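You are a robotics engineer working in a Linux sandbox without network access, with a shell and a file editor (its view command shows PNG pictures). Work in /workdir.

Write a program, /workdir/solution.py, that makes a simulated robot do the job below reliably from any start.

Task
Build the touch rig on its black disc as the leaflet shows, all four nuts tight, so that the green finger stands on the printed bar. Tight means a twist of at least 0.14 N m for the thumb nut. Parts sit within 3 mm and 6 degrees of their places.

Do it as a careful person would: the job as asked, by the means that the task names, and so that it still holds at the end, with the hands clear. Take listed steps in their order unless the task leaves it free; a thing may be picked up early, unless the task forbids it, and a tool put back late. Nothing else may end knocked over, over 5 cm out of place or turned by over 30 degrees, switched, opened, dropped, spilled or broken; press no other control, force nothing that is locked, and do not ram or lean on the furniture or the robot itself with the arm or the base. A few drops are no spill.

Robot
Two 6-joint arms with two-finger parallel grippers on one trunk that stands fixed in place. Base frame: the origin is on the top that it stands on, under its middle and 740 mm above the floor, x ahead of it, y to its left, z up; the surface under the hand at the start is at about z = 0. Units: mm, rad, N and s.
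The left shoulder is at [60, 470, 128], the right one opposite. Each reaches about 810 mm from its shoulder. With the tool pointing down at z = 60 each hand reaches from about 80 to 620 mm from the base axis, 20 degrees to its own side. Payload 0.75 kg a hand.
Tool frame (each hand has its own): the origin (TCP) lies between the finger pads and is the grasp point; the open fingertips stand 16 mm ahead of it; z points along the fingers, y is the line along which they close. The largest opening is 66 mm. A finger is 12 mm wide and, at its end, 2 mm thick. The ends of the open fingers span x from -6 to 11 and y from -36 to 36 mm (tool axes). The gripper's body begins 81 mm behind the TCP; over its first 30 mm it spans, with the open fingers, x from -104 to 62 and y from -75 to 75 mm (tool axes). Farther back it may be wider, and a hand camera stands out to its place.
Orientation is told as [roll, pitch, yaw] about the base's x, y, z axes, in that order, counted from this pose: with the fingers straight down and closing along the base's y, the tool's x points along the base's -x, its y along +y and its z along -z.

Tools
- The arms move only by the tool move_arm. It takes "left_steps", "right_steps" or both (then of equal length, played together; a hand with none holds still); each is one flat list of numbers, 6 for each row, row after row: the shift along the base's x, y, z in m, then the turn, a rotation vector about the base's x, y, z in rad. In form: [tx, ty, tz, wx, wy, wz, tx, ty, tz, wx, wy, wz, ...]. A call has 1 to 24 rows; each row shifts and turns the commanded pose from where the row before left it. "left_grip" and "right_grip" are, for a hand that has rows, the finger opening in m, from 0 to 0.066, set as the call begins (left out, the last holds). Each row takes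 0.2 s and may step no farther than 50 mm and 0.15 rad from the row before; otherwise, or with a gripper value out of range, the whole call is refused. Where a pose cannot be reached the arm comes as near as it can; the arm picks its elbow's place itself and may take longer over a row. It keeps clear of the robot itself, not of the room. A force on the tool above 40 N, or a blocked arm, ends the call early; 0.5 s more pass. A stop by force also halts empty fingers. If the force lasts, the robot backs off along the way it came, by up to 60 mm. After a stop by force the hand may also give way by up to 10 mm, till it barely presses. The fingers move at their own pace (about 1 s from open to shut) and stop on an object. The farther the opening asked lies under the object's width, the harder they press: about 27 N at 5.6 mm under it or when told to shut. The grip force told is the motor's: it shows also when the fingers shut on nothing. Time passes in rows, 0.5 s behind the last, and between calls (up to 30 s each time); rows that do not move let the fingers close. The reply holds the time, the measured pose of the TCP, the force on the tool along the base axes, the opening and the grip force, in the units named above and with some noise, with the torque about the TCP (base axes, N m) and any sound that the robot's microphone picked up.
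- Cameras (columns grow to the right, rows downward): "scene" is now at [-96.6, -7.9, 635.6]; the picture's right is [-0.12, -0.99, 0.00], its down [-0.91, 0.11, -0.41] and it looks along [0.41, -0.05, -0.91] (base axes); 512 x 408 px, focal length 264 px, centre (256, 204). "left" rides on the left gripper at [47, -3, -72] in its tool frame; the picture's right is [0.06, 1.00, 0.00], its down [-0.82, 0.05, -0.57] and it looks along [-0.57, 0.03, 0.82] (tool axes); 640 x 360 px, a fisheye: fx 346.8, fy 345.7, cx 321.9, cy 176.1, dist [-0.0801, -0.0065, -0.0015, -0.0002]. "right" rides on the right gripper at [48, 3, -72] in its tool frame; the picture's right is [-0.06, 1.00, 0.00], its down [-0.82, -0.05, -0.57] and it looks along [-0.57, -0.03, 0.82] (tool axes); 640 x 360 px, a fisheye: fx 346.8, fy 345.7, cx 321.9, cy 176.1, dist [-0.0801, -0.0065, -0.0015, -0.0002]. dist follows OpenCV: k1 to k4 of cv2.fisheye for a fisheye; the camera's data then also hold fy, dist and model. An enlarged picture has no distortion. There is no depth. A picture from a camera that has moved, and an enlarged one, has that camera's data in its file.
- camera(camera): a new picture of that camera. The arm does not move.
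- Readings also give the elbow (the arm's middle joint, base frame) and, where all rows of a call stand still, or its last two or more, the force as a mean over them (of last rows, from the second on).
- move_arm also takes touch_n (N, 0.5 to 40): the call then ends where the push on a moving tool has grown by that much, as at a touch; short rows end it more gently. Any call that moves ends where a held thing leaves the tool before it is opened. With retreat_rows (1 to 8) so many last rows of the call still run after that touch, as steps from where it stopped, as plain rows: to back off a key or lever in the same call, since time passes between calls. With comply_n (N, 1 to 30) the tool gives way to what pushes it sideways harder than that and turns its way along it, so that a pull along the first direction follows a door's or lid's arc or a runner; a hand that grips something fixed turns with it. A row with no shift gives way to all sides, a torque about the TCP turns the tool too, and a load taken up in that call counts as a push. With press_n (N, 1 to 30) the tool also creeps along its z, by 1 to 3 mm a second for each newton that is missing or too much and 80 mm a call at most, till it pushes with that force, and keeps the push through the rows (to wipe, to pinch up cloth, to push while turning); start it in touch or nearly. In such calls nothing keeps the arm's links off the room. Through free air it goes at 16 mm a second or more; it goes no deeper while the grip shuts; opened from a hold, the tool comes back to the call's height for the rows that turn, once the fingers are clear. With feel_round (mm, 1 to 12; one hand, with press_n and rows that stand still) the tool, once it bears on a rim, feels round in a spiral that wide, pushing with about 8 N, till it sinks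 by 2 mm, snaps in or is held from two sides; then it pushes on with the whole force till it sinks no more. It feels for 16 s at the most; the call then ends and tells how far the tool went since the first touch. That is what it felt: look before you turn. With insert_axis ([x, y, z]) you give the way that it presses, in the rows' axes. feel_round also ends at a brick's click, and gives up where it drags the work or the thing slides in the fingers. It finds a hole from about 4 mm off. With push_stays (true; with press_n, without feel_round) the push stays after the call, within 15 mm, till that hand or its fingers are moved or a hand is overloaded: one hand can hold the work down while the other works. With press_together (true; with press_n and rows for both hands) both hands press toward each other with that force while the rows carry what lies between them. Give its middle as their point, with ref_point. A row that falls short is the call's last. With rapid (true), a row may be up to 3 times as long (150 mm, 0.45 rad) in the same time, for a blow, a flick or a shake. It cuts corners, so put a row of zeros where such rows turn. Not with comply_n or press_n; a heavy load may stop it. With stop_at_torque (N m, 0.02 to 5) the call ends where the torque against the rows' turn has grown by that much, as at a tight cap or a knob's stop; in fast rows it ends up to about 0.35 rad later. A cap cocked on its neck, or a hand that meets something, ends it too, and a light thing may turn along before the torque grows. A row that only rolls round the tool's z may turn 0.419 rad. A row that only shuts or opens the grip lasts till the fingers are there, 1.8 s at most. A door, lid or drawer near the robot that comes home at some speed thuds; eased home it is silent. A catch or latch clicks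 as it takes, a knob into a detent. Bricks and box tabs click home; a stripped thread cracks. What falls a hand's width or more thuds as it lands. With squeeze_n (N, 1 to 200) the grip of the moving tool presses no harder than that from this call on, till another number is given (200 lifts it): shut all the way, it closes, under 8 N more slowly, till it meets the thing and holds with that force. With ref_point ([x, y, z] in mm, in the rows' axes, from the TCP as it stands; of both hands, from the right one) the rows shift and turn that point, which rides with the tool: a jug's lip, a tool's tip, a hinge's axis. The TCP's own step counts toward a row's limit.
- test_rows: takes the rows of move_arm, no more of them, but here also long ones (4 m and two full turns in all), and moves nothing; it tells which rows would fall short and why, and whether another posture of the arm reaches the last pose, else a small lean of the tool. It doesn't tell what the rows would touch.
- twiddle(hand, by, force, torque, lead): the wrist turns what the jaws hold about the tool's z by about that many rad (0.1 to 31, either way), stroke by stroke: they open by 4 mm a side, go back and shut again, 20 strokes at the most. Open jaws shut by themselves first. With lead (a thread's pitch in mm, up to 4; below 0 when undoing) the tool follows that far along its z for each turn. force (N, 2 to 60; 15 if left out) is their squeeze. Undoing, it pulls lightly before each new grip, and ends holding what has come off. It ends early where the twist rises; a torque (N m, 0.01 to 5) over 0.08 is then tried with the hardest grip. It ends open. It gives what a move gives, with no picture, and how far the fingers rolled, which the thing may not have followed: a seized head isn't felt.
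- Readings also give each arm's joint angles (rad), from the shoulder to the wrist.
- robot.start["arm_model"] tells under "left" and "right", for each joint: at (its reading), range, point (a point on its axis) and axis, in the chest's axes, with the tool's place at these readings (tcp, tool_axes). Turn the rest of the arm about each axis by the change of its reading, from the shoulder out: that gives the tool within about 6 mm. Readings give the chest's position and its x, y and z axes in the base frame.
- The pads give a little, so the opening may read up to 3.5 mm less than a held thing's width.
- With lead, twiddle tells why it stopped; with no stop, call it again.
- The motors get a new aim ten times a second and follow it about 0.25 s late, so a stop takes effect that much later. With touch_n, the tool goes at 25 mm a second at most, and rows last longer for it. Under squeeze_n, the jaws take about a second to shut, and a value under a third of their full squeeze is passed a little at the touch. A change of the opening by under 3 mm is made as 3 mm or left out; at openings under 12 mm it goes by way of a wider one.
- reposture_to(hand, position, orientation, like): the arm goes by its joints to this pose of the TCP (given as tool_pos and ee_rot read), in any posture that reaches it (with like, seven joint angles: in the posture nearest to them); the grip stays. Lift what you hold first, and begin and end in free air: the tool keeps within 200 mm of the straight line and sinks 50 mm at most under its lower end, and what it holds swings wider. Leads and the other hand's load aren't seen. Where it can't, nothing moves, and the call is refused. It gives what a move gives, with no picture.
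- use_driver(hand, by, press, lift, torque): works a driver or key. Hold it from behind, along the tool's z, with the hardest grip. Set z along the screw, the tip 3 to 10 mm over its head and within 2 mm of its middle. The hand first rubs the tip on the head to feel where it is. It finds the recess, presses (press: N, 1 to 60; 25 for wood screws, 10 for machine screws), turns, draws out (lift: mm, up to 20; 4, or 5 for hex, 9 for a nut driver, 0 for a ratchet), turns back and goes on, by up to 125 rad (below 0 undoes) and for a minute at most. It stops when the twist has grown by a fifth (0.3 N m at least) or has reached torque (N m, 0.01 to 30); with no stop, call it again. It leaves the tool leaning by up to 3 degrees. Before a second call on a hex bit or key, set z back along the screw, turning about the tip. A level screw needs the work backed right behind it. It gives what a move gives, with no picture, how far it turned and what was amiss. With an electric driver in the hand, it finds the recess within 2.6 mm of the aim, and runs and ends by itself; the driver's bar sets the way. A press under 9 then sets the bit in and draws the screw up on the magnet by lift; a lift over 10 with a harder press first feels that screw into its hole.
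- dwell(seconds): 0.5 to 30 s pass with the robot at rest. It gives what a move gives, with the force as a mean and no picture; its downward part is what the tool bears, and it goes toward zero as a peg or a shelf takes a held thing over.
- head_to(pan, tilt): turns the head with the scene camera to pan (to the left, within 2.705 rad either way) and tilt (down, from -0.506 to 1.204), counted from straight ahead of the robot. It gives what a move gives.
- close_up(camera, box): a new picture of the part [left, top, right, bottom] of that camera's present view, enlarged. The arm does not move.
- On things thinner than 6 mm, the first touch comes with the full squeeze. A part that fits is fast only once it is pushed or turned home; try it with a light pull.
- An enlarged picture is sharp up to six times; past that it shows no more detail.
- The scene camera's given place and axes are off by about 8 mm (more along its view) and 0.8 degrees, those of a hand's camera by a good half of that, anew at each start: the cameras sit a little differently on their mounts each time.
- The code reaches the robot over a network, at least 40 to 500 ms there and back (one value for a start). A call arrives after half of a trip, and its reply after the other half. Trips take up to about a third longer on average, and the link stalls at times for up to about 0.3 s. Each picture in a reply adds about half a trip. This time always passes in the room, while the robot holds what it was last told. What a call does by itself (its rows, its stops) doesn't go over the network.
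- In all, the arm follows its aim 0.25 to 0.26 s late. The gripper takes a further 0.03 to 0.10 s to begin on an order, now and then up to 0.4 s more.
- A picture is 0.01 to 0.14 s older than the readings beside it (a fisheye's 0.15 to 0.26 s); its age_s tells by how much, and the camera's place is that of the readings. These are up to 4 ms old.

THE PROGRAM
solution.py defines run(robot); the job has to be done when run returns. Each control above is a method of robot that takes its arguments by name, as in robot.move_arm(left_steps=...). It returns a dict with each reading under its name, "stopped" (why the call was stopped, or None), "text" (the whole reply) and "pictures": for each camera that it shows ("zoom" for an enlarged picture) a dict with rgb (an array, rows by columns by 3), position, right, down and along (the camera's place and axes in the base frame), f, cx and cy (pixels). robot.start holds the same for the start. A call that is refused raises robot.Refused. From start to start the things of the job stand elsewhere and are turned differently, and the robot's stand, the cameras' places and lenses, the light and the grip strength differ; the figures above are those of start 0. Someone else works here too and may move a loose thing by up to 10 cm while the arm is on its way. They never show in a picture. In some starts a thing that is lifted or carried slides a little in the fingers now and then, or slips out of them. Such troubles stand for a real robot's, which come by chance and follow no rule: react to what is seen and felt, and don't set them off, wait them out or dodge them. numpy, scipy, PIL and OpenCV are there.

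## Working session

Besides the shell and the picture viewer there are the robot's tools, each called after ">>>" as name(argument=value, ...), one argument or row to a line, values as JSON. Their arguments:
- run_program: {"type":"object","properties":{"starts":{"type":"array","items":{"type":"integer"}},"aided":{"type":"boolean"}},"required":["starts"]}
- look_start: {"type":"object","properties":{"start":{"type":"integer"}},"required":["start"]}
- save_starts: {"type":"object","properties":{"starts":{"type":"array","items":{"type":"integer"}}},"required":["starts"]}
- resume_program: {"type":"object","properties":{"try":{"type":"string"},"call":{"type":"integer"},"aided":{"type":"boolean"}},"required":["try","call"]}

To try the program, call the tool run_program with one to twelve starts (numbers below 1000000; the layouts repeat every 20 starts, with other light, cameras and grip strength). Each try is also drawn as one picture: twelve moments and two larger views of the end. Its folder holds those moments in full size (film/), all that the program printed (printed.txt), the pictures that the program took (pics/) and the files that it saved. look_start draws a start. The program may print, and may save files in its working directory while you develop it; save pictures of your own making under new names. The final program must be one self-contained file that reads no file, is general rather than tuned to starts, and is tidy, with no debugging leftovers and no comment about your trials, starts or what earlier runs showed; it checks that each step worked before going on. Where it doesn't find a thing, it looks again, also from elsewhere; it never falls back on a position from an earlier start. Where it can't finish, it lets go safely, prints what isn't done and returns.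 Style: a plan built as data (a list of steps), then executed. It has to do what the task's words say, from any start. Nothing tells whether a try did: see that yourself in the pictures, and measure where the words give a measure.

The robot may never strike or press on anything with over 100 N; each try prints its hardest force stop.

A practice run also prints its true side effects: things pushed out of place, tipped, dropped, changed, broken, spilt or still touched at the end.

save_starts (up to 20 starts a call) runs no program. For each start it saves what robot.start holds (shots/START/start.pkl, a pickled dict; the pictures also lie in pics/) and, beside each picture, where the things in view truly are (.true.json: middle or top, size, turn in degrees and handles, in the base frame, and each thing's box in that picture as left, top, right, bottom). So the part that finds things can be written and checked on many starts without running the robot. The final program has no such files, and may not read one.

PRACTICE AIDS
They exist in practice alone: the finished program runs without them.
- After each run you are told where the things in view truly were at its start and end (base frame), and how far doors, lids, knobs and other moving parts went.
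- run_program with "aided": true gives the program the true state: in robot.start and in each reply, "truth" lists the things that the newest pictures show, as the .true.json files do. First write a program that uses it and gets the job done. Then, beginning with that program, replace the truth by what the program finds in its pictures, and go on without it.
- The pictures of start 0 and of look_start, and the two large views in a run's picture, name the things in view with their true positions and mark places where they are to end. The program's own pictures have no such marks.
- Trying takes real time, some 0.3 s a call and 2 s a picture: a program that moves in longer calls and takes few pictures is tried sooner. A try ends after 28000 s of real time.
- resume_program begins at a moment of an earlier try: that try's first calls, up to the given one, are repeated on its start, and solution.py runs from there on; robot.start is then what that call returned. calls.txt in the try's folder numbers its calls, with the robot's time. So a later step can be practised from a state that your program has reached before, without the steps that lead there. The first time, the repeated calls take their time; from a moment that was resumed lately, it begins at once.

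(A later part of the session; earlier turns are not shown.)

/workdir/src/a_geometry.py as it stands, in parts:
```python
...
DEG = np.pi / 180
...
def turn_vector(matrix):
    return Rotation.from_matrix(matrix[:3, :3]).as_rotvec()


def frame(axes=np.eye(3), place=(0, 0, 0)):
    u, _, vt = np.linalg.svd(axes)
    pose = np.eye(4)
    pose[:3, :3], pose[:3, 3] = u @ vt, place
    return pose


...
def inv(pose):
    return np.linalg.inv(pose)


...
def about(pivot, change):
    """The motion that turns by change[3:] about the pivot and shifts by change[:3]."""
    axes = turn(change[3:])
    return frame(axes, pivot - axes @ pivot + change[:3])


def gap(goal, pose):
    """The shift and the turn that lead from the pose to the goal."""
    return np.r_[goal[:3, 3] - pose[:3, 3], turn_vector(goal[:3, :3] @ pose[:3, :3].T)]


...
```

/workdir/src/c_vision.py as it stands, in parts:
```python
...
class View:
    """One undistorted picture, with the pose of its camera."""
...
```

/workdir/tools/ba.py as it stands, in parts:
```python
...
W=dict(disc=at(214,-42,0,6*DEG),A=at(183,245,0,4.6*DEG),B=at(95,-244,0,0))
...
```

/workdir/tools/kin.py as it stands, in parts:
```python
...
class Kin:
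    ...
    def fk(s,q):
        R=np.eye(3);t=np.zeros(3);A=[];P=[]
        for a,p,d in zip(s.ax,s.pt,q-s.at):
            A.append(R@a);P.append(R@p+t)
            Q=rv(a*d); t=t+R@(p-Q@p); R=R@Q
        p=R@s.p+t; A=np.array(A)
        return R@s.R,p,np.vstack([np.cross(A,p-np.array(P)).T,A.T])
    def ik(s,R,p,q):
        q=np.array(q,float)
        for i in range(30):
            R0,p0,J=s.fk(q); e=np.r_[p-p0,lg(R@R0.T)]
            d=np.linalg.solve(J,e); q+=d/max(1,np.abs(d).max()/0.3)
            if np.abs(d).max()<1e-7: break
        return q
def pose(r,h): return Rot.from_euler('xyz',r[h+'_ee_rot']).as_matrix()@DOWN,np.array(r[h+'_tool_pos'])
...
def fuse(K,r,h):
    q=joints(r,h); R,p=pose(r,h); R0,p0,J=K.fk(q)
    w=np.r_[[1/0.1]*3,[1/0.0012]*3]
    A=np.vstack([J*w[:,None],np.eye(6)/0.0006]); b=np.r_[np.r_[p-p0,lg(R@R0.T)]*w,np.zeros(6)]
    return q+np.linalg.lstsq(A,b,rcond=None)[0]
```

View /tmp/m.png

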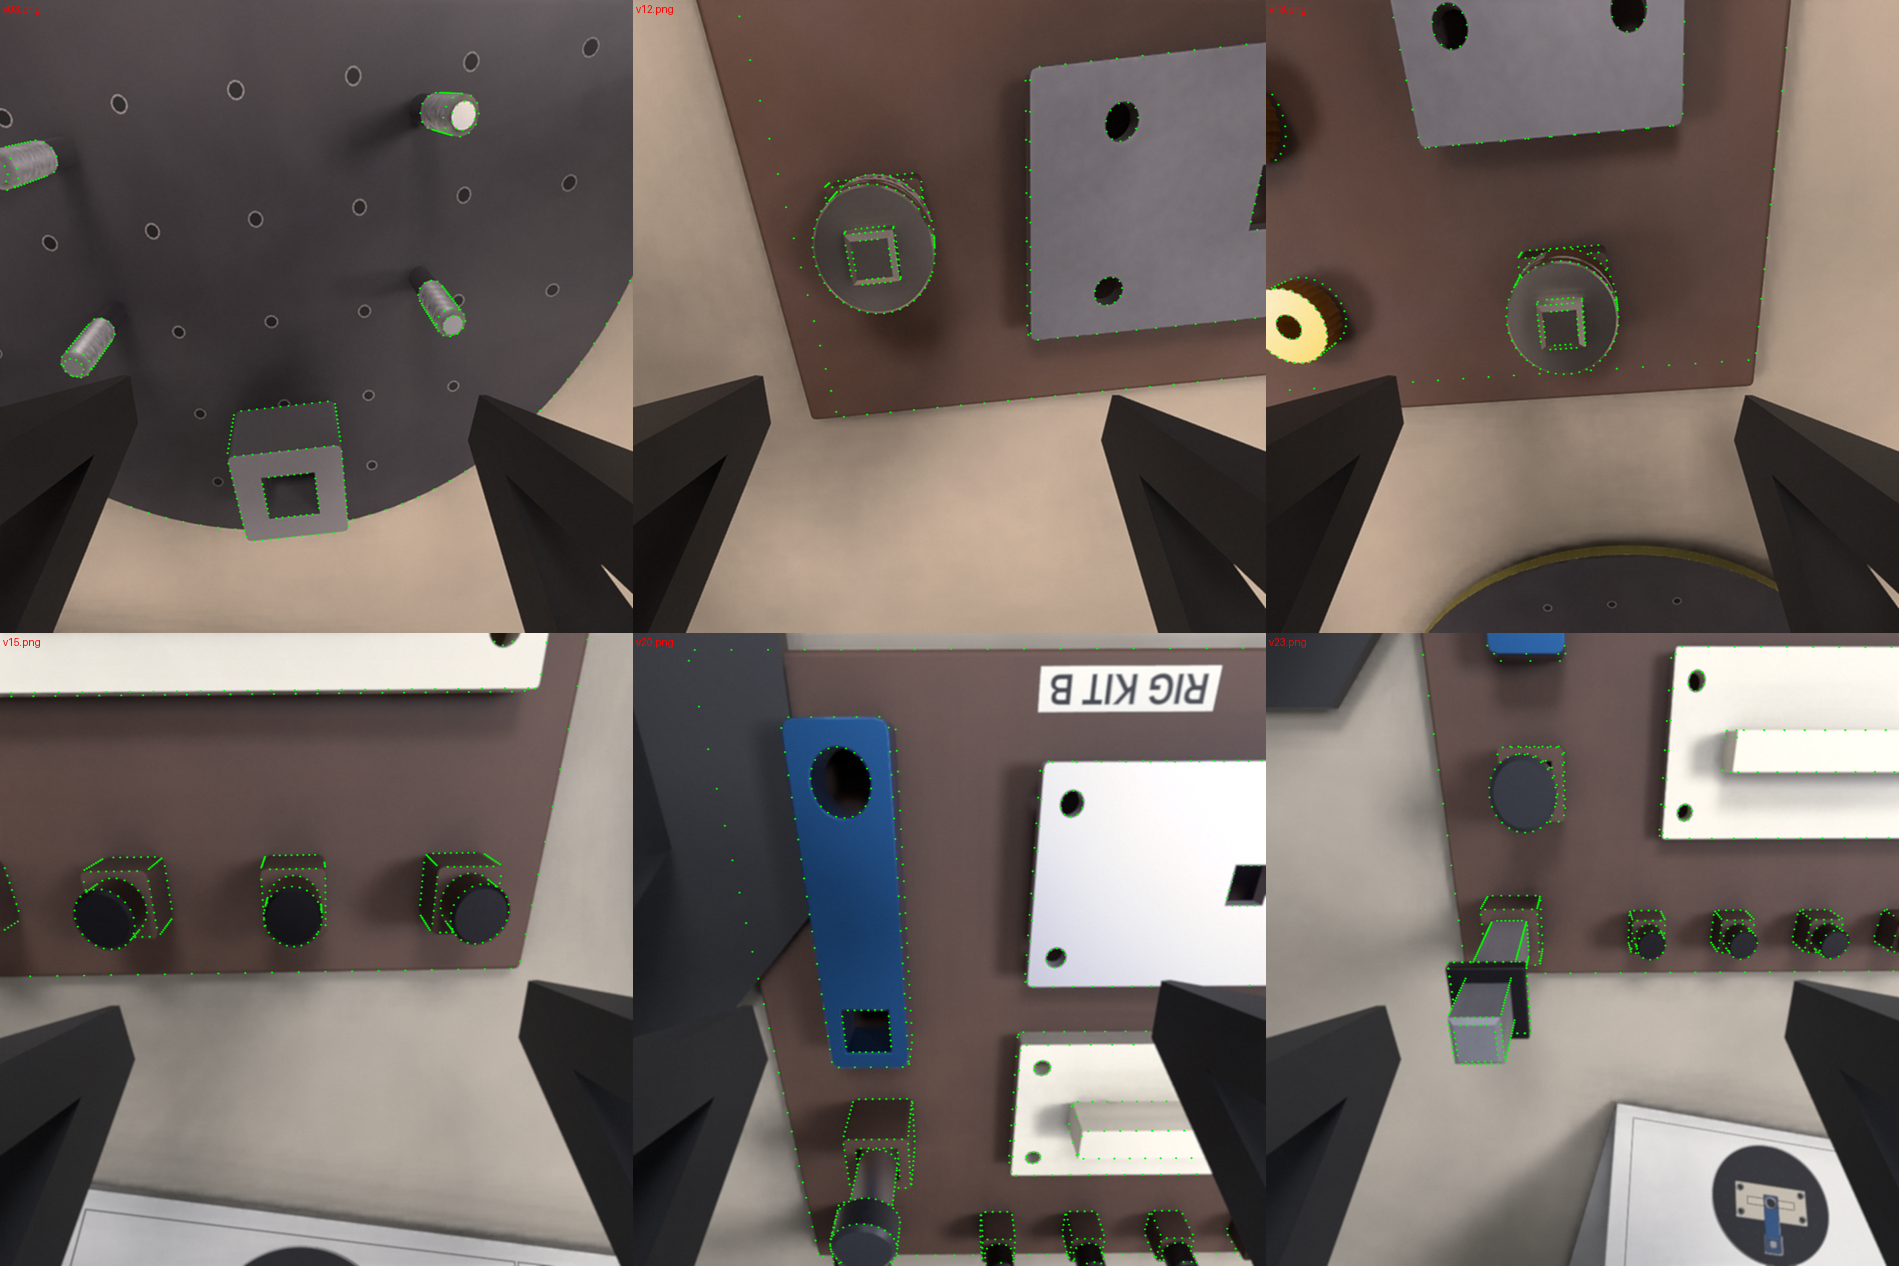

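```bash
cd /workdir && cat > tools/he.py <<'EOF'
exec(open('tools/ba.py').read().split("if __name__")[0])
import kin
from scipy.optimize import least_squares
VV=pickle.load(open('views2.pkl','rb')); S=pickle.load(open('shots/0/start.pkl','rb'))
for h in ('left','right'):
    K=kin.Kin(S,h); O=[]; Ms=[]
    for d in VV:
        if d['hand']!=h: continue
        v=View(d['pic']); T=d['pose'].copy()
        if d['tag']=='disc': c=np.array([214,-42,10]); T[:3,3]=c+(T[:3,3]-c)*1.0086
        q=kin.fuse(K,d['read'],h); Ms.append(inv(frame(*K.fk(q)[:2]))@v.pose); O.append([q,T,d['tag'],v.pose])
    M0=np.mean(Ms,0); M0=frame(M0[:3,:3],M0[:3,3]); print(h,'mount',M0[:3,3],np.round(M0[:3,:3].T.ravel(),4).tolist(),'scatter',np.std([gap(m,M0) for m in Ms],0)*[1,1,1,1e3,1e3,1e3])
    for o in O: T=o[3]@inv(M0); o[0]=K.ik(T[:3,:3],T[:3,3],o[0])
    def res(x,flex=True):
        r=[]
        for q,T,tag,_ in O:
            R,p,J=K.fk(q); com=R@[x[21],0,-100]
            lev=(J[2]+np.cross(J[3:].T,com)[:,2])/500
            Tm=frame(*K.fk(q+x[:6]*DEG-lev*x[15:21]*DEG)[:2])@about(M0[:3,3],np.r_[x[6:9],x[9:12]*DEG])@M0
            if tag!='disc': T=about(W[tag][:3,3],np.r_[x[12:14],0,0,0,x[14]*DEG])@T
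            r.append(gap(T,Tm)*[1,1,1,150,150,150])
        return np.r_[np.ravel(r)/.3,x/np.r_[[2]*6,[8]*3,[.3]*3,.7,.7,.5,[2]*6,30]]
    s=least_squares(res,np.r_[np.zeros(21),5]); x=s.x
    print('dq',x[:6],'mount',x[6:12],'tray',x[12:15],'flex',x[15:]); print(np.round(s.fun[:-22].reshape(-1,6).T*.3,1))
EOF
python3 tools/he.py
```

```text
left mount [ 46.89  -2.94 -72.33] [0.0601, 0.9982, -0.0001, -0.8167, 0.0491, -0.5749, -0.5739, 0.0346, 0.8182] scatter [0.35 0.59 0.2  0.63 0.73 0.62]
dq [-0.12  1.08 -0.65 -1.52  2.25 -2.36] mount [ 4.61  2.76 -5.65 -0.18 -0.6   0.05] tray [-2.35 -0.48  0.5 ] flex [ -0.    -0.3   -0.29  -0.05   0.46  -0.01 -16.71]
[[-0.1 -0.1  0.3  0.   0.   0.4 -0.1  1.1  0.8 -0.4  0.1 -0.4 -0.5 -0.1]
 [-0.1 -0.3 -0.3 -0.5 -0.2 -0.2  0.3  0.2  0.4 -0.6 -0.1 -0.5 -0.2  0.6]
 [ 0.   0.1  0.   0.1  0.  -0.  -0.2 -0.5  0.7 -0.3 -0.6 -0.1  0.3  0.4]
 [ 0.2  0.3  0.4  0.3  0.2  0.3 -0.3 -0.1 -0.   0.2 -0.2  0.1  0.  -0.5]
 [-0.  -0.2  0.1 -0.   0.2  0.4  0.1  0.3  0.3 -0.4  0.2 -0.2 -0.5 -0.1]
 [-0.2 -0.2 -0.1 -0.1 -0.  -0.1 -0.   0.2  0.2  0.  -0.   0.2  0.2  0.1]]
right mount [ 46.94   2.62 -72.49] [-0.0594, 0.9982, -0.0005, -0.817, -0.049, -0.5745, -0.5735, -0.0337, 0.8185] scatter [0.4  0.46 0.18 0.47 0.69 0.55]
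dq [-0.03 -0.13 -0.74  1.34 -0.61 -3.91] mount [-5.6  -0.96  5.28 -0.07 -0.24 -0.09] tray [ 1.95 -0.27  0.34] flex [  0.     0.21   1.26   0.73  -1.13   0.01 -10.04]
[[-0.2  0.2 -0.1 -0.2 -0.4 -0.3 -0.2  0.2 -0.4  0.1  0.7  0.4  0.1 -0.6 -0.2]
 [ 0.7  0.4  0.2  0.2 -0.1 -0.1  0.3  0.2 -0.2 -0.2 -1.3 -0.2 -0.7 -0.8 -0.9]
 [ 0.6  0.2 -0.4 -0.1  0.2 -0.3  0.3  0.8  0.1  0.2 -1.   0.2 -0.3 -0.3 -0.2]
 [-0.3 -0.4 -0.3 -0.  -0.1 -0.1 -0.1  0.   0.1  0.1  0.8  0.1  0.3  0.5  0.6]
 [-0.2 -0.1 -0.1 -0.3  0.1  0.   0.1  0.3 -0.1  0.1  0.2 -0.  -0.5 -0.4 -0.3]
 [-0.  -0.1 -0.1  0.   0.1  0.1  0.2  0.2  0.   0.  -0.1  0.1 -0.1 -0.2 -0.1]]
```

```bash
cd /workdir && cat > tools/a5.py <<'EOF'
exec(open('tools/ba.py').read().split("if __name__")[0])
import kin
S=pickle.load(open('shots/0/start.pkl','rb'))
def show(h,last,p):
    T=frame(*kin.pose(last,h)); C=frame(np.array([p[k] for k in('right','down','along')]).T,p['position']); M=inv(T)@C
    return '%s %4.0f %s %s'%(h[0],last[h+'_ee_rot'][2]/DEG,M[:3,3].round(1),np.round(turn_vector(M)*1e3))
for h in('left','right'): print(show(h,S,S['pictures'][h]))
for run,m in (('004',12),('008',34)):
    L=pickle.load(open(f'runs/{run}_start0/log.pkl','rb')); o=[]
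    for n,k,r,*tag in L:
        if n=='move_arm': last=r
        else: o.append(show(k['camera'],last,r['pictures']['zoom']))
    for i in range(0,m,3): print(' | '.join(o[i:i+3]))
EOF
python3 tools/a5.py
```

```text
l    0 [ 46.5  -3.  -72.3] [-490. -460. 1460.]
r    0 [ 46.7   2.7 -72.6] [-469. -496. 1574.]Traceback (most recent call last):
  File "/workdir/tools/a5.py", line 12, in <module>
    else: o.append(show(k['camera'],last,r['pictures']['zoom']))
                                         ~~~~~~~~~~~~~^^^^^^^^
KeyError: 'zoom'
```

```bash
cd /workdir && sed -i "s/        else: o.append/        elif n=='close_up': o.append/" tools/a5.py && python3 tools/a5.py
```

```text
l    0 [ 46.5  -3.  -72.3] [-490. -460. 1460.]
r    0 [ 46.7   2.7 -72.6] [-469. -496. 1574.]
l   -0 [ 46.7  -3.5 -72.2] [-490. -460. 1459.] | l   -0 [ 46.5  -2.8 -70.6] [-490. -461. 1458.] | l    0 [ 46.4  -3.  -72.4] [-490. -462. 1460.]
l    0 [ 46.8  -3.  -72.5] [-490. -460. 1459.] | l    0 [ 46.8  -3.3 -72.4] [-490. -460. 1459.] | l    0 [ 47.   -2.9 -72.2] [-490. -461. 1459.]
l    0 [ 46.8  -3.  -72.5] [-490. -462. 1460.] | l    0 [ 46.8  -2.9 -72.4] [-489. -461. 1459.] | l    0 [ 46.8  -3.2 -72.3] [-490. -461. 1460.]
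l    0 [ 46.7  -2.9 -72.3] [-491. -460. 1460.] | l    0 [ 46.7  -2.8 -72.3] [-490. -461. 1460.] | l    0 [ 46.5  -3.1 -72.5] [-491. -461. 1460.]
l   -0 [ 46.7  -3.5 -72.2] [-491. -460. 1460.] | l   90 [ 47.6  -3.9 -72.1] [-491. -461. 1461.] | l  -90 [ 47.3  -2.1 -72.5] [-490. -461. 1458.]
l   -1 [ 46.6  -2.9 -72.4] [-490. -460. 1459.] | l   -0 [ 46.7  -2.8 -72.6] [-491. -463. 1459.] | l   -0 [ 46.7  -2.8 -72.6] [-491. -463. 1459.]
l   -0 [ 46.5  -2.9 -72.2] [-490. -460. 1460.] | l   -0 [ 46.8  -2.9 -72.3] [-490. -462. 1458.] | l   -0 [ 46.6  -3.2 -72. ] [-490. -460. 1459.]
l   89 [ 47.8  -4.  -72.4] [-492. -462. 1459.] | l  -90 [ 47.2  -2.  -72.4] [-489. -461. 1460.] | l   -1 [ 46.9  -3.3 -72.2] [-490. -462. 1459.]
l   -0 [ 46.6  -3.  -72.1] [-490. -461. 1460.] | l  -90 [ 47.   -1.8 -72.4] [-489. -463. 1459.] | l   -0 [ 46.5  -2.9 -72.3] [-489. -461. 1460.]
l   -0 [ 46.4  -3.1 -72.3] [-489. -462. 1459.] | l   -0 [ 46.5  -3.1 -72.3] [-489. -463. 1459.] | l   -0 [ 46.8  -3.4 -72.3] [-491. -460. 1459.]
l   -0 [ 46.8  -3.4 -72.3] [-491. -460. 1459.] | r    0 [ 46.8   2.9 -72.5] [-469. -496. 1575.] | r    0 [ 46.8   2.7 -72.2] [-470. -497. 1574.]
r    0 [ 46.9   2.8 -72.6] [-469. -497. 1575.] | r   90 [ 47.7   2.2 -72.4] [-469. -498. 1574.] | r   90 [ 47.5   2.1 -72.3] [-468. -497. 1575.]
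r    0 [ 46.8   2.8 -72.3] [-468. -497. 1575.] | r   -0 [ 46.5   2.7 -72.5] [-469. -496. 1575.] | r   -0 [ 47.    2.5 -72. ] [-470. -498. 1573.]
r   -0 [ 46.7   2.9 -72.7] [-469. -497. 1574.] | r   -0 [ 46.5   2.9 -72.8] [-469. -497. 1574.] | r   -0 [ 46.5   2.6 -72.8] [-470. -496. 1575.]
r   90 [ 47.5   1.9 -72.5] [-470. -497. 1574.] | r    0 [ 46.7   2.9 -72.4] [-468. -494. 1575.] | r   90 [ 47.3   1.9 -72.5] [-469. -497. 1575.]
r  -90 [ 47.6   3.8 -72.3] [-467. -498. 1574.]
```

```bash
cd /workdir && ls -la . src tools runs && cat src/a_geometry.py && cat src/c_vision.py
```

```text
.:
total 69908
drwxr-xr-x  8 agent agent     4096 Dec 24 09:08 .
drwxr-xr-x 22 root  root      4096 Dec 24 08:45 ..
-rw-r--r--  1 agent agent     1979 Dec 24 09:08 dims.json
drwxr-xr-x  2 agent agent     4096 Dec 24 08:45 pics
drwxr-xr-x 12 agent agent     4096 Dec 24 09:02 runs
drwxr-xr-x 22 agent agent     4096 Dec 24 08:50 shots
-rw-r--r--  1 agent agent     3537 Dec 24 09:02 solution.py
drwxr-xr-x  2 agent agent     4096 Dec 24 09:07 src
drwxr-xr-x  3 agent agent     4096 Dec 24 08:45 start0
drwxr-xr-x  2 agent agent     4096 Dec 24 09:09 tools
-rw-r--r--  1 agent agent 35766968 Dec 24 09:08 views.pkl
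-rw-r--r--  1 agent agent 35767123 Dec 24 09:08 views2.pkl

runs:
total 48
drwxr-xr-x 12 agent agent 4096 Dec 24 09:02 .
drwxr-xr-x  8 agent agent 4096 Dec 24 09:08 ..
drwxr-xr-x  3 agent agent 4096 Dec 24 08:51 002_start1
drwxr-xr-x  4 agent agent 4096 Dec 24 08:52 003_start0
drwxr-xr-x  4 agent agent 4096 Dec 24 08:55 004_start0
drwxr-xr-x  4 agent agent 4096 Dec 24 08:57 005_start0
drwxr-xr-x  4 agent agent 4096 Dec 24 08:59 006_start0
drwxr-xr-x  4 agent agent 4096 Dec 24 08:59 006_start1
drwxr-xr-x  4 agent agent 4096 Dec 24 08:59 006_start2
drwxr-xr-x  4 agent agent 4096 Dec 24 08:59 006_start3
drwxr-xr-x  4 agent agent 4096 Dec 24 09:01 007_start1
drwxr-xr-x  4 agent agent 4096 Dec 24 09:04 008_start0

src:
total 28
drwxr-xr-x 2 agent agent  4096 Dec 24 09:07 .
drwxr-xr-x 8 agent agent  4096 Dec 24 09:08 ..
-rw-r--r-- 1 agent agent  1646 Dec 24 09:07 a_geometry.py
-rw-r--r-- 1 agent agent 13929 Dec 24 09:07 c_vision.py

tools:
total 56
drwxr-xr-x 2 agent agent 4096 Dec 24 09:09 .
drwxr-xr-x 8 agent agent 4096 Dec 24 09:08 ..
-rw-r--r-- 1 agent agent 2475 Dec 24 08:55 a1.py
-rw-r--r-- 1 agent agent  553 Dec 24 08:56 a2.py
-rw-r--r-- 1 agent agent  802 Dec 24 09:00 a3.py
-rw-r--r-- 1 agent agent 2995 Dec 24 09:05 a4.py
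-rw-r--r-- 1 agent agent  718 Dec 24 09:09 a5.py
-rw-r--r-- 1 agent agent 1959 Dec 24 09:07 ba.py
-rw-r--r-- 1 agent agent 2234 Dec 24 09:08 ba2.py
-rw-r--r-- 1 agent agent 2983 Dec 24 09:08 ba3.py
-rw-r--r-- 1 agent agent 1890 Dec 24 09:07 dims.py
-rw-r--r-- 1 agent agent 1462 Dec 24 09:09 he.py
-rw-r--r-- 1 agent agent 1541 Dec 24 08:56 kin.py
-rw-r--r-- 1 agent agent  659 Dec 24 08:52 mont.py
"""Builds the touch rig on its disc, part by part, as the leaflet shows.

Every thing is a small model of boxes and cylinders whose edges are fitted to the
pictures. Lengths are in mm, angles in rad, poses are 4 x 4 matrices.
"""
import itertools

import cv2
import numpy as np
from scipy.spatial.transform import Rotation

# ---------------------------------------------------------------- poses

DEG = np.pi / 180


def turn(vector):
    return Rotation.from_rotvec(vector).as_matrix()


def turn_vector(matrix):
    return Rotation.from_matrix(matrix[:3, :3]).as_rotvec()


def frame(axes=np.eye(3), place=(0, 0, 0)):
    u, _, vt = np.linalg.svd(axes)
    pose = np.eye(4)
    pose[:3, :3], pose[:3, 3] = u @ vt, place
    return pose


def at(x=0.0, y=0.0, z=0.0, yaw=0.0):
    return frame(turn([0, 0, yaw]), (x, y, z))


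def inv(pose):
    return np.linalg.inv(pose)


def moved(pose, points):
    return np.asarray(points, float) @ pose[:3, :3].T + pose[:3, 3]


def about(pivot, change):
    """The motion that turns by change[3:] about the pivot and shifts by change[:3]."""
    axes = turn(change[3:])
    return frame(axes, pivot - axes @ pivot + change[:3])


def gap(goal, pose):
    """The shift and the turn that lead from the pose to the goal."""
    return np.r_[goal[:3, 3] - pose[:3, 3], turn_vector(goal[:3, :3] @ pose[:3, :3].T)]


def yaw_of(pose):
    return np.arctan2(-pose[0, 1], pose[1, 1])


def tilt_of(pose):
    return np.arccos(np.clip(pose[2, 2], -1, 1))


def wrapped(angle, period=2 * np.pi):
    return (angle + period / 2) % period - period / 2


def norm(vector):
    return float(np.linalg.norm(vector))


# ---------------------------------------------------------------- seeing

CORNERS = np.array([[1, 1, 0], [-1, 1, 0], [-1, -1, 0], [1, -1, 0]], float)
UP = np.array([0.0, 0.0, 1.0])


def line_points(a, b, step):
    length = norm(b - a)
    margin = min(0.3, 2.0 / length)
    share = np.linspace(margin, 1 - margin, max(1, int(length / step)))[:, None]
    return a + share * (b - a), np.tile((b - a) / length, (len(share), 1))


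def circle_points(centre, radius, step):
    angle = np.linspace(0, 2 * np.pi, max(10, int(2 * np.pi * radius / step)), endpoint=False)
    cos, sin = np.cos(angle), np.sin(angle)
    return centre + radius * np.c_[cos, sin, 0 * cos], np.c_[-sin, cos, 0 * cos]


def edge_points(piece, eye, step):
    """Points on the edges of one piece of a model, and the edges' directions there."""
    kind, x, y, foot, top, half_x, half_y = piece
    step = step * max(1.0, np.sqrt(max(half_x, half_y) / 10))
    middle = np.array([x, y, 0.0])
    levels = (top, foot) if kind in SOLID else (top,)
    if kind in ('rod', 'ring'):
        edges = [circle_points(middle + z * UP, half_x, step) for z in levels]
        away = np.hypot(*(eye - middle)[:2])
        sides = []
        if away > half_x:
            bearing = np.arctan2(eye[1] - y, eye[0] - x) + np.arccos(half_x / away) * np.array([1, -1])
            sides = middle + half_x * np.c_[np.cos(bearing), np.sin(bearing), [0, 0]]
    else:
        sides = middle + CORNERS * [half_x, half_y, 0]
        edges = [line_points(sides[i - 1] + z * UP, sides[i] + z * UP, step)
                 for z in levels for i in range(4)]
    if kind in SOLID:
        edges += [line_points(side + foot * UP, side + top * UP, step) for side in sides]
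    return np.vstack([e[0] for e in edges]), np.vstack([e[1] for e in edges])


def hidden_by(model, points, eye, margin):
    """Which points the model's solids, grown by the margin, hide from the eye."""
    hidden = np.zeros(len(points), bool)
    ray = eye - points + 1e-9
    for kind, x, y, foot, top, half_x, half_y in model:
        if kind not in SOLID:
            continue
        start = points - [x, y, (foot + top) / 2]
        half = np.array([half_x, half_y, (top - foot) / 2]) + margin
        a, b = (-half - start) / ray, (half - start) / ray
        enter, leave = np.minimum(a, b).max(1), np.maximum(a, b).min(1)
        if kind == 'rod':
            speed = (ray[:, :2] ** 2).sum(1)
            nearest = -(start[:, :2] * ray[:, :2]).sum(1) / speed
            chord = nearest ** 2 - ((start[:, :2] ** 2).sum(1) - half[0] ** 2) / speed
            chord = np.sqrt(np.maximum(chord, 0))
            enter, leave = np.maximum(enter, nearest - chord), np.minimum(leave, nearest + chord)
        hidden |= np.maximum(enter, 0) < np.minimum(leave, 1)
    return hidden


class View:
    """One undistorted picture, with the pose of its camera."""

    def __init__(self, picture):
        self.rgb = picture['rgb']
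        self.f, self.centre = picture['f'], np.array([picture['cx'], picture['cy']])
        self.pose = frame(np.array([picture[k] for k in ('right', 'down', 'along')]).T,
                          picture['position'])
        self.size = np.array(self.rgb.shape[1::-1])
        self.blocked = np.zeros(self.rgb.shape[:2], np.uint8)
        smooth = cv2.GaussianBlur(self.rgb.astype(np.float32), (0, 0), 0.9)
        level = np.sqrt(cv2.GaussianBlur(smooth.mean(2), (0, 0), 6) + 10)[..., None]
        self.grey = smooth.mean(2)
        self.slope = [cv2.Sobel(smooth, -1, *order) / (8 * level) for order in ((1, 0), (0, 1))]
        self.grain = max(0.025, float(np.median(np.linalg.norm(self.slope[0][::3, ::3], axis=2))))
        self.maps = {}

    def project(self, points):
        local = moved(inv(self.pose), points)
        return local[..., :2] / np.maximum(local[..., 2:], 1) * self.f + self.centre

    def on_level(self, pixels, z):
        ray = np.c_[(np.atleast_2d(pixels) - self.centre) / self.f, np.ones(np.size(pixels) // 2)]
        ray = ray @ self.pose[:3, :3].T
        return self.pose[:3, 3] + ray * ((z - self.pose[2, 3]) / ray[:, 2:])

    def shows(self, points, border=3):
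        pixel = self.project(points)
        inside = ((pixel >= border) & (pixel < self.size - border)).all(-1)
        column, row = np.clip(pixel, 0, self.size - 1).astype(int).T
        return inside & (self.blocked[row, column] == 0)

    def sample(self, image, pixel):
        pixel = pixel.astype(np.float32)
        return cv2.remap(image, pixel[..., 0], pixel[..., 1], cv2.INTER_LINEAR)

    def normals(self, points, directions):
        along = self.project(points + 0.1 * directions) - self.project(points)
        return along[:, ::-1] * [-1, 1] / (np.linalg.norm(along, axis=1, keepdims=True) + 1e-9)

    def outline(self, bodies, others=(), pixels=7, border=3):
        """The visible edge points of bodies, each a (model, pose), with others in the way."""
        eye = self.pose[:3, 3]
        points, directions = [np.zeros((0, 3))], [np.zeros((0, 3))]
        for model, pose in bodies:
            local_eye = moved(inv(pose), eye)
            for piece in model:
                distance = norm(local_eye - [piece[1], piece[2], piece[4]])
                p, d = edge_points(piece, local_eye, pixels * distance / self.f)
                points.append(moved(pose, p))
                directions.append(d @ pose[:3, :3].T)
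        points, directions = np.vstack(points), np.vstack(directions)
        sight = (points - eye) / np.linalg.norm(points - eye, axis=1, keepdims=True)
        keep = self.shows(points, border) & (np.abs((sight * directions).sum(1)) < 0.985)
        points, directions = points[keep], directions[keep]
        for group, margin in ((bodies, -0.05), (others, 1.0)):
            for model, pose in group:
                back = inv(pose)
                keep = ~hidden_by(model, moved(back, points), moved(back, eye), margin)
                points, directions = points[keep], directions[keep]
        return points, directions

    def edge_maps(self, reach):
        """For eight directions, how surely an edge of that direction lies near each pixel."""
        reach = max(1, int(round(reach)))
        if reach not in self.maps:
            gx, gy = self.slope
            xx, xy, yy = ((a * b).sum(2) for a, b in ((gx, gx), (gx, gy), (gy, gy)))
            power = np.hypot(xx - yy, 2 * xy) + 1e-9
            sure = power / (power + (10 * self.grain) ** 2)
            spot = cv2.getStructuringElement(cv2.MORPH_ELLIPSE, (2 * (reach // 2) + 1,) * 2)
            maps = []
            for angle in np.arange(8) * np.pi / 4:
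                agree = np.maximum(((xx - yy) * np.cos(angle) + 2 * xy * np.sin(angle)) / power, 0)
                found = (sure * agree ** 2).astype(np.float32)
                found[self.blocked > 0] = 0
                maps.append(cv2.GaussianBlur(cv2.dilate(found, spot), (0, 0), 0.4 * reach + 0.3))
            self.maps[reach] = np.pad(np.array(maps), ((0, 0), (1, 1), (1, 1)))
        return self.maps[reach]

    def search(self, outline, pivot, shifts, yaws=(0.0,), slack=1.5, count=1):
        """The motions, of those tried, that lay the outline best on the picture's edges."""
        points, directions = outline
        if len(points) < 8:
            return [np.eye(4)]
        maps = self.edge_maps(slack * self.f / norm(points.mean(0) - self.pose[:3, 3]))
        local_shifts = (shifts @ self.pose[:3, :3]).astype(np.float32)
        scores = np.zeros((len(yaws), len(shifts)), np.float32)
        for row, yaw in zip(scores, yaws):
            spin = about(pivot, np.r_[0, 0, 0, 0, 0, yaw])
            spun = moved(spin, points)
            normal = self.normals(spun, directions @ spin[:3, :3].T)
            layers = np.round(np.arctan2(normal[:, 1], normal[:, 0]) * 8 / np.pi).astype(int) % 8
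            for point, layer in zip(moved(inv(self.pose), spun).astype(np.float32), layers):
                local = point + local_shifts
                pixel = local[:, :2] * (self.f / np.maximum(local[:, 2:], 1)) + (self.centre + 1.5)
                column, line = np.clip(pixel, 0, self.size + 1).astype(int).T
                row += maps[layer, line, column]
        motions = []
        for _ in range(count):
            i, j = np.unravel_index(scores.argmax(), scores.shape)
            motions.append(about(pivot, np.r_[shifts[j], 0, 0, yaws[i]]))
            scores[:, np.linalg.norm((shifts - shifts[j])[:, :2], axis=1) < 4 * slack] = -1
        return motions

    def edges_near(self, pixel, normal, reach):
        """Offsets along each normal of the five strongest edges, and how sure each is."""
        offsets = np.arange(-reach - 1, reach + 2)
        along = normal[:, ::-1] * [1, -1]
        across = 0
        for side in (-2, 0, 2):
            grid = (pixel + side * along)[:, None] + offsets[None, :, None] * normal[:, None]
            across = across + sum(self.sample(self.slope[k], grid) * normal[:, k, None, None]
                                  for k in (0, 1)) / 3
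        power = np.linalg.norm(across, axis=2) / self.grain
        before, here, after = power[:, :-2], power[:, 1:-1], power[:, 2:]
        peaks = np.where((here > before) & (here >= after) & (here > 2.5), here, 0)
        place = offsets[1:-1] + 0.5 * (before - after) / np.minimum(before - 2 * here + after, -1e-6)
        best = np.argsort(-peaks, axis=1)[:, :5]
        peaks = np.take_along_axis(peaks, best, 1)
        return np.where(peaks > 0, np.take_along_axis(place, best, 1), 1e3), peaks / (peaks + 8)

    def rates(self, points, pivot):
        """How the pixels of points change with a shift and a turn about the pivot."""
        here = self.project(points)
        moves = [np.broadcast_to(axis, points.shape) for axis in np.eye(3)]
        moves += [np.cross(axis, points - pivot) for axis in np.eye(3)]
        return np.stack([(self.project(points + 1e-4 * m) - here) / 1e-4 for m in moves], -1)

    def support(self, outline, within=1.5):
        """The share of an outline that lies on edges of the picture."""
        points, directions = outline
        if len(points) < 6:
            return 0.0
        place, sure = self.edges_near(self.project(points), self.normals(points, directions), 4)
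        return float(np.minimum(1, 2.5 * (sure * (np.abs(place) < within)).max(1)).mean())

    def fit(self, outline, pivot, spread, reach=8, start=np.zeros(6), marks=None):
        """The motion that lays an outline on the nearest edges, and its covariance.

        The outline has already been moved by start from where it was expected with the
        given spread. Marks are points with their known pixels.
        """
        points, directions = outline
        prior = np.diag(1 / np.asarray(spread, float) ** 2)
        if len(points) < 6:
            return np.eye(4), np.linalg.inv(prior)
        pixel, normal = self.project(points), self.normals(points, directions)
        place, sure = self.edges_near(pixel, normal, reach)
        change = np.zeros(6)
        for scale in np.r_[np.geomspace(reach / 2, 0.6, 8), 0.6, 0.6]:
            motion = about(pivot, change)
            now = moved(motion, points)
            miss = place - ((self.project(now) - pixel) * normal).sum(1)[:, None]
            liking = sure ** 2 / (1 + (miss / (1.5 * scale)) ** 2) ** 2
            pick = np.arange(len(now)), liking.argmax(1)
            rate = np.einsum('nk,nkj->nj', normal, self.rates(now, pivot + change[:3]))
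            miss, weight = miss[pick], liking[pick] / (2 * scale) ** 2
            if marks is not None and len(marks[0]):
                now = moved(motion, marks[0])
                off = marks[1] - self.project(now)
                trust = 4 / scale ** 2 / (1 + (off ** 2).sum(1) / (1.5 * scale) ** 2) ** 2
                rate = np.vstack([rate, self.rates(now, pivot + change[:3]).reshape(-1, 6)])
                miss, weight = np.r_[miss, off.ravel()], np.r_[weight, trust.repeat(2)]
            stiffness = (rate.T * weight) @ rate + prior
            change += np.linalg.solve(stiffness, rate.T @ (weight * miss) - prior @ (start + change))
        return about(pivot, change), np.linalg.inv(stiffness)

    def ring_marks(self, disc, others, reach):
        """The disc's printed rings that are seen within reach of where they are expected."""
        rings = moved(disc, RINGS)
        keep = self.shows(rings, 8)
        for model, pose in others:
            back = inv(pose)
            keep &= ~hidden_by(model, moved(back, rings + 3 * UP), moved(back, self.pose[:3, 3]), 2.5)
        cell, half = 0.25, 11
        radius = np.hypot(*np.mgrid[-half:half + 1, -half:half + 1]) * cell
        pattern = (1.5 * np.exp(-((radius - 1.8) / 0.35) ** 2) - (radius < 1.45)).astype(np.float32)
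        span = int(reach / cell) + half + 1
        grid = np.mgrid[-span:span + 1, -span:span + 1].transpose(1, 2, 0) * cell @ disc[:3, :2].T
        points, pixels = [], []
        for ring in rings[keep]:
            match = cv2.matchTemplate(self.sample(self.grey, self.project(ring + grid)), pattern,
                                      cv2.TM_CCOEFF_NORMED)
            i, j = np.unravel_index(match.argmax(), match.shape)
            if match[i, j] > 0.6 and 0 < min(i, j) and max(i, j) < len(match) - 1:
                fine = [0.5 * (a - c) / (a - 2 * b + c)
                        for a, b, c in (match[i - 1:i + 2, j], match[i, j - 1:j + 2])]
                points.append(ring)
                pixels.append(self.project(ring + disc[:3, :2] @ (np.add((i, j), fine) + half - span) * cell))
        return np.reshape(points, (-1, 3)), np.reshape(pixels, (-1, 2))


def lattice(step, *reaches):
    """All shifts within the reaches along x, y and z."""
    steps = np.broadcast_to(step, 3)
    return np.array(list(itertools.product(
        *(np.arange(-int(r / s), int(r / s) + 1) * s for r, s in zip(reaches, steps)))), float)
```

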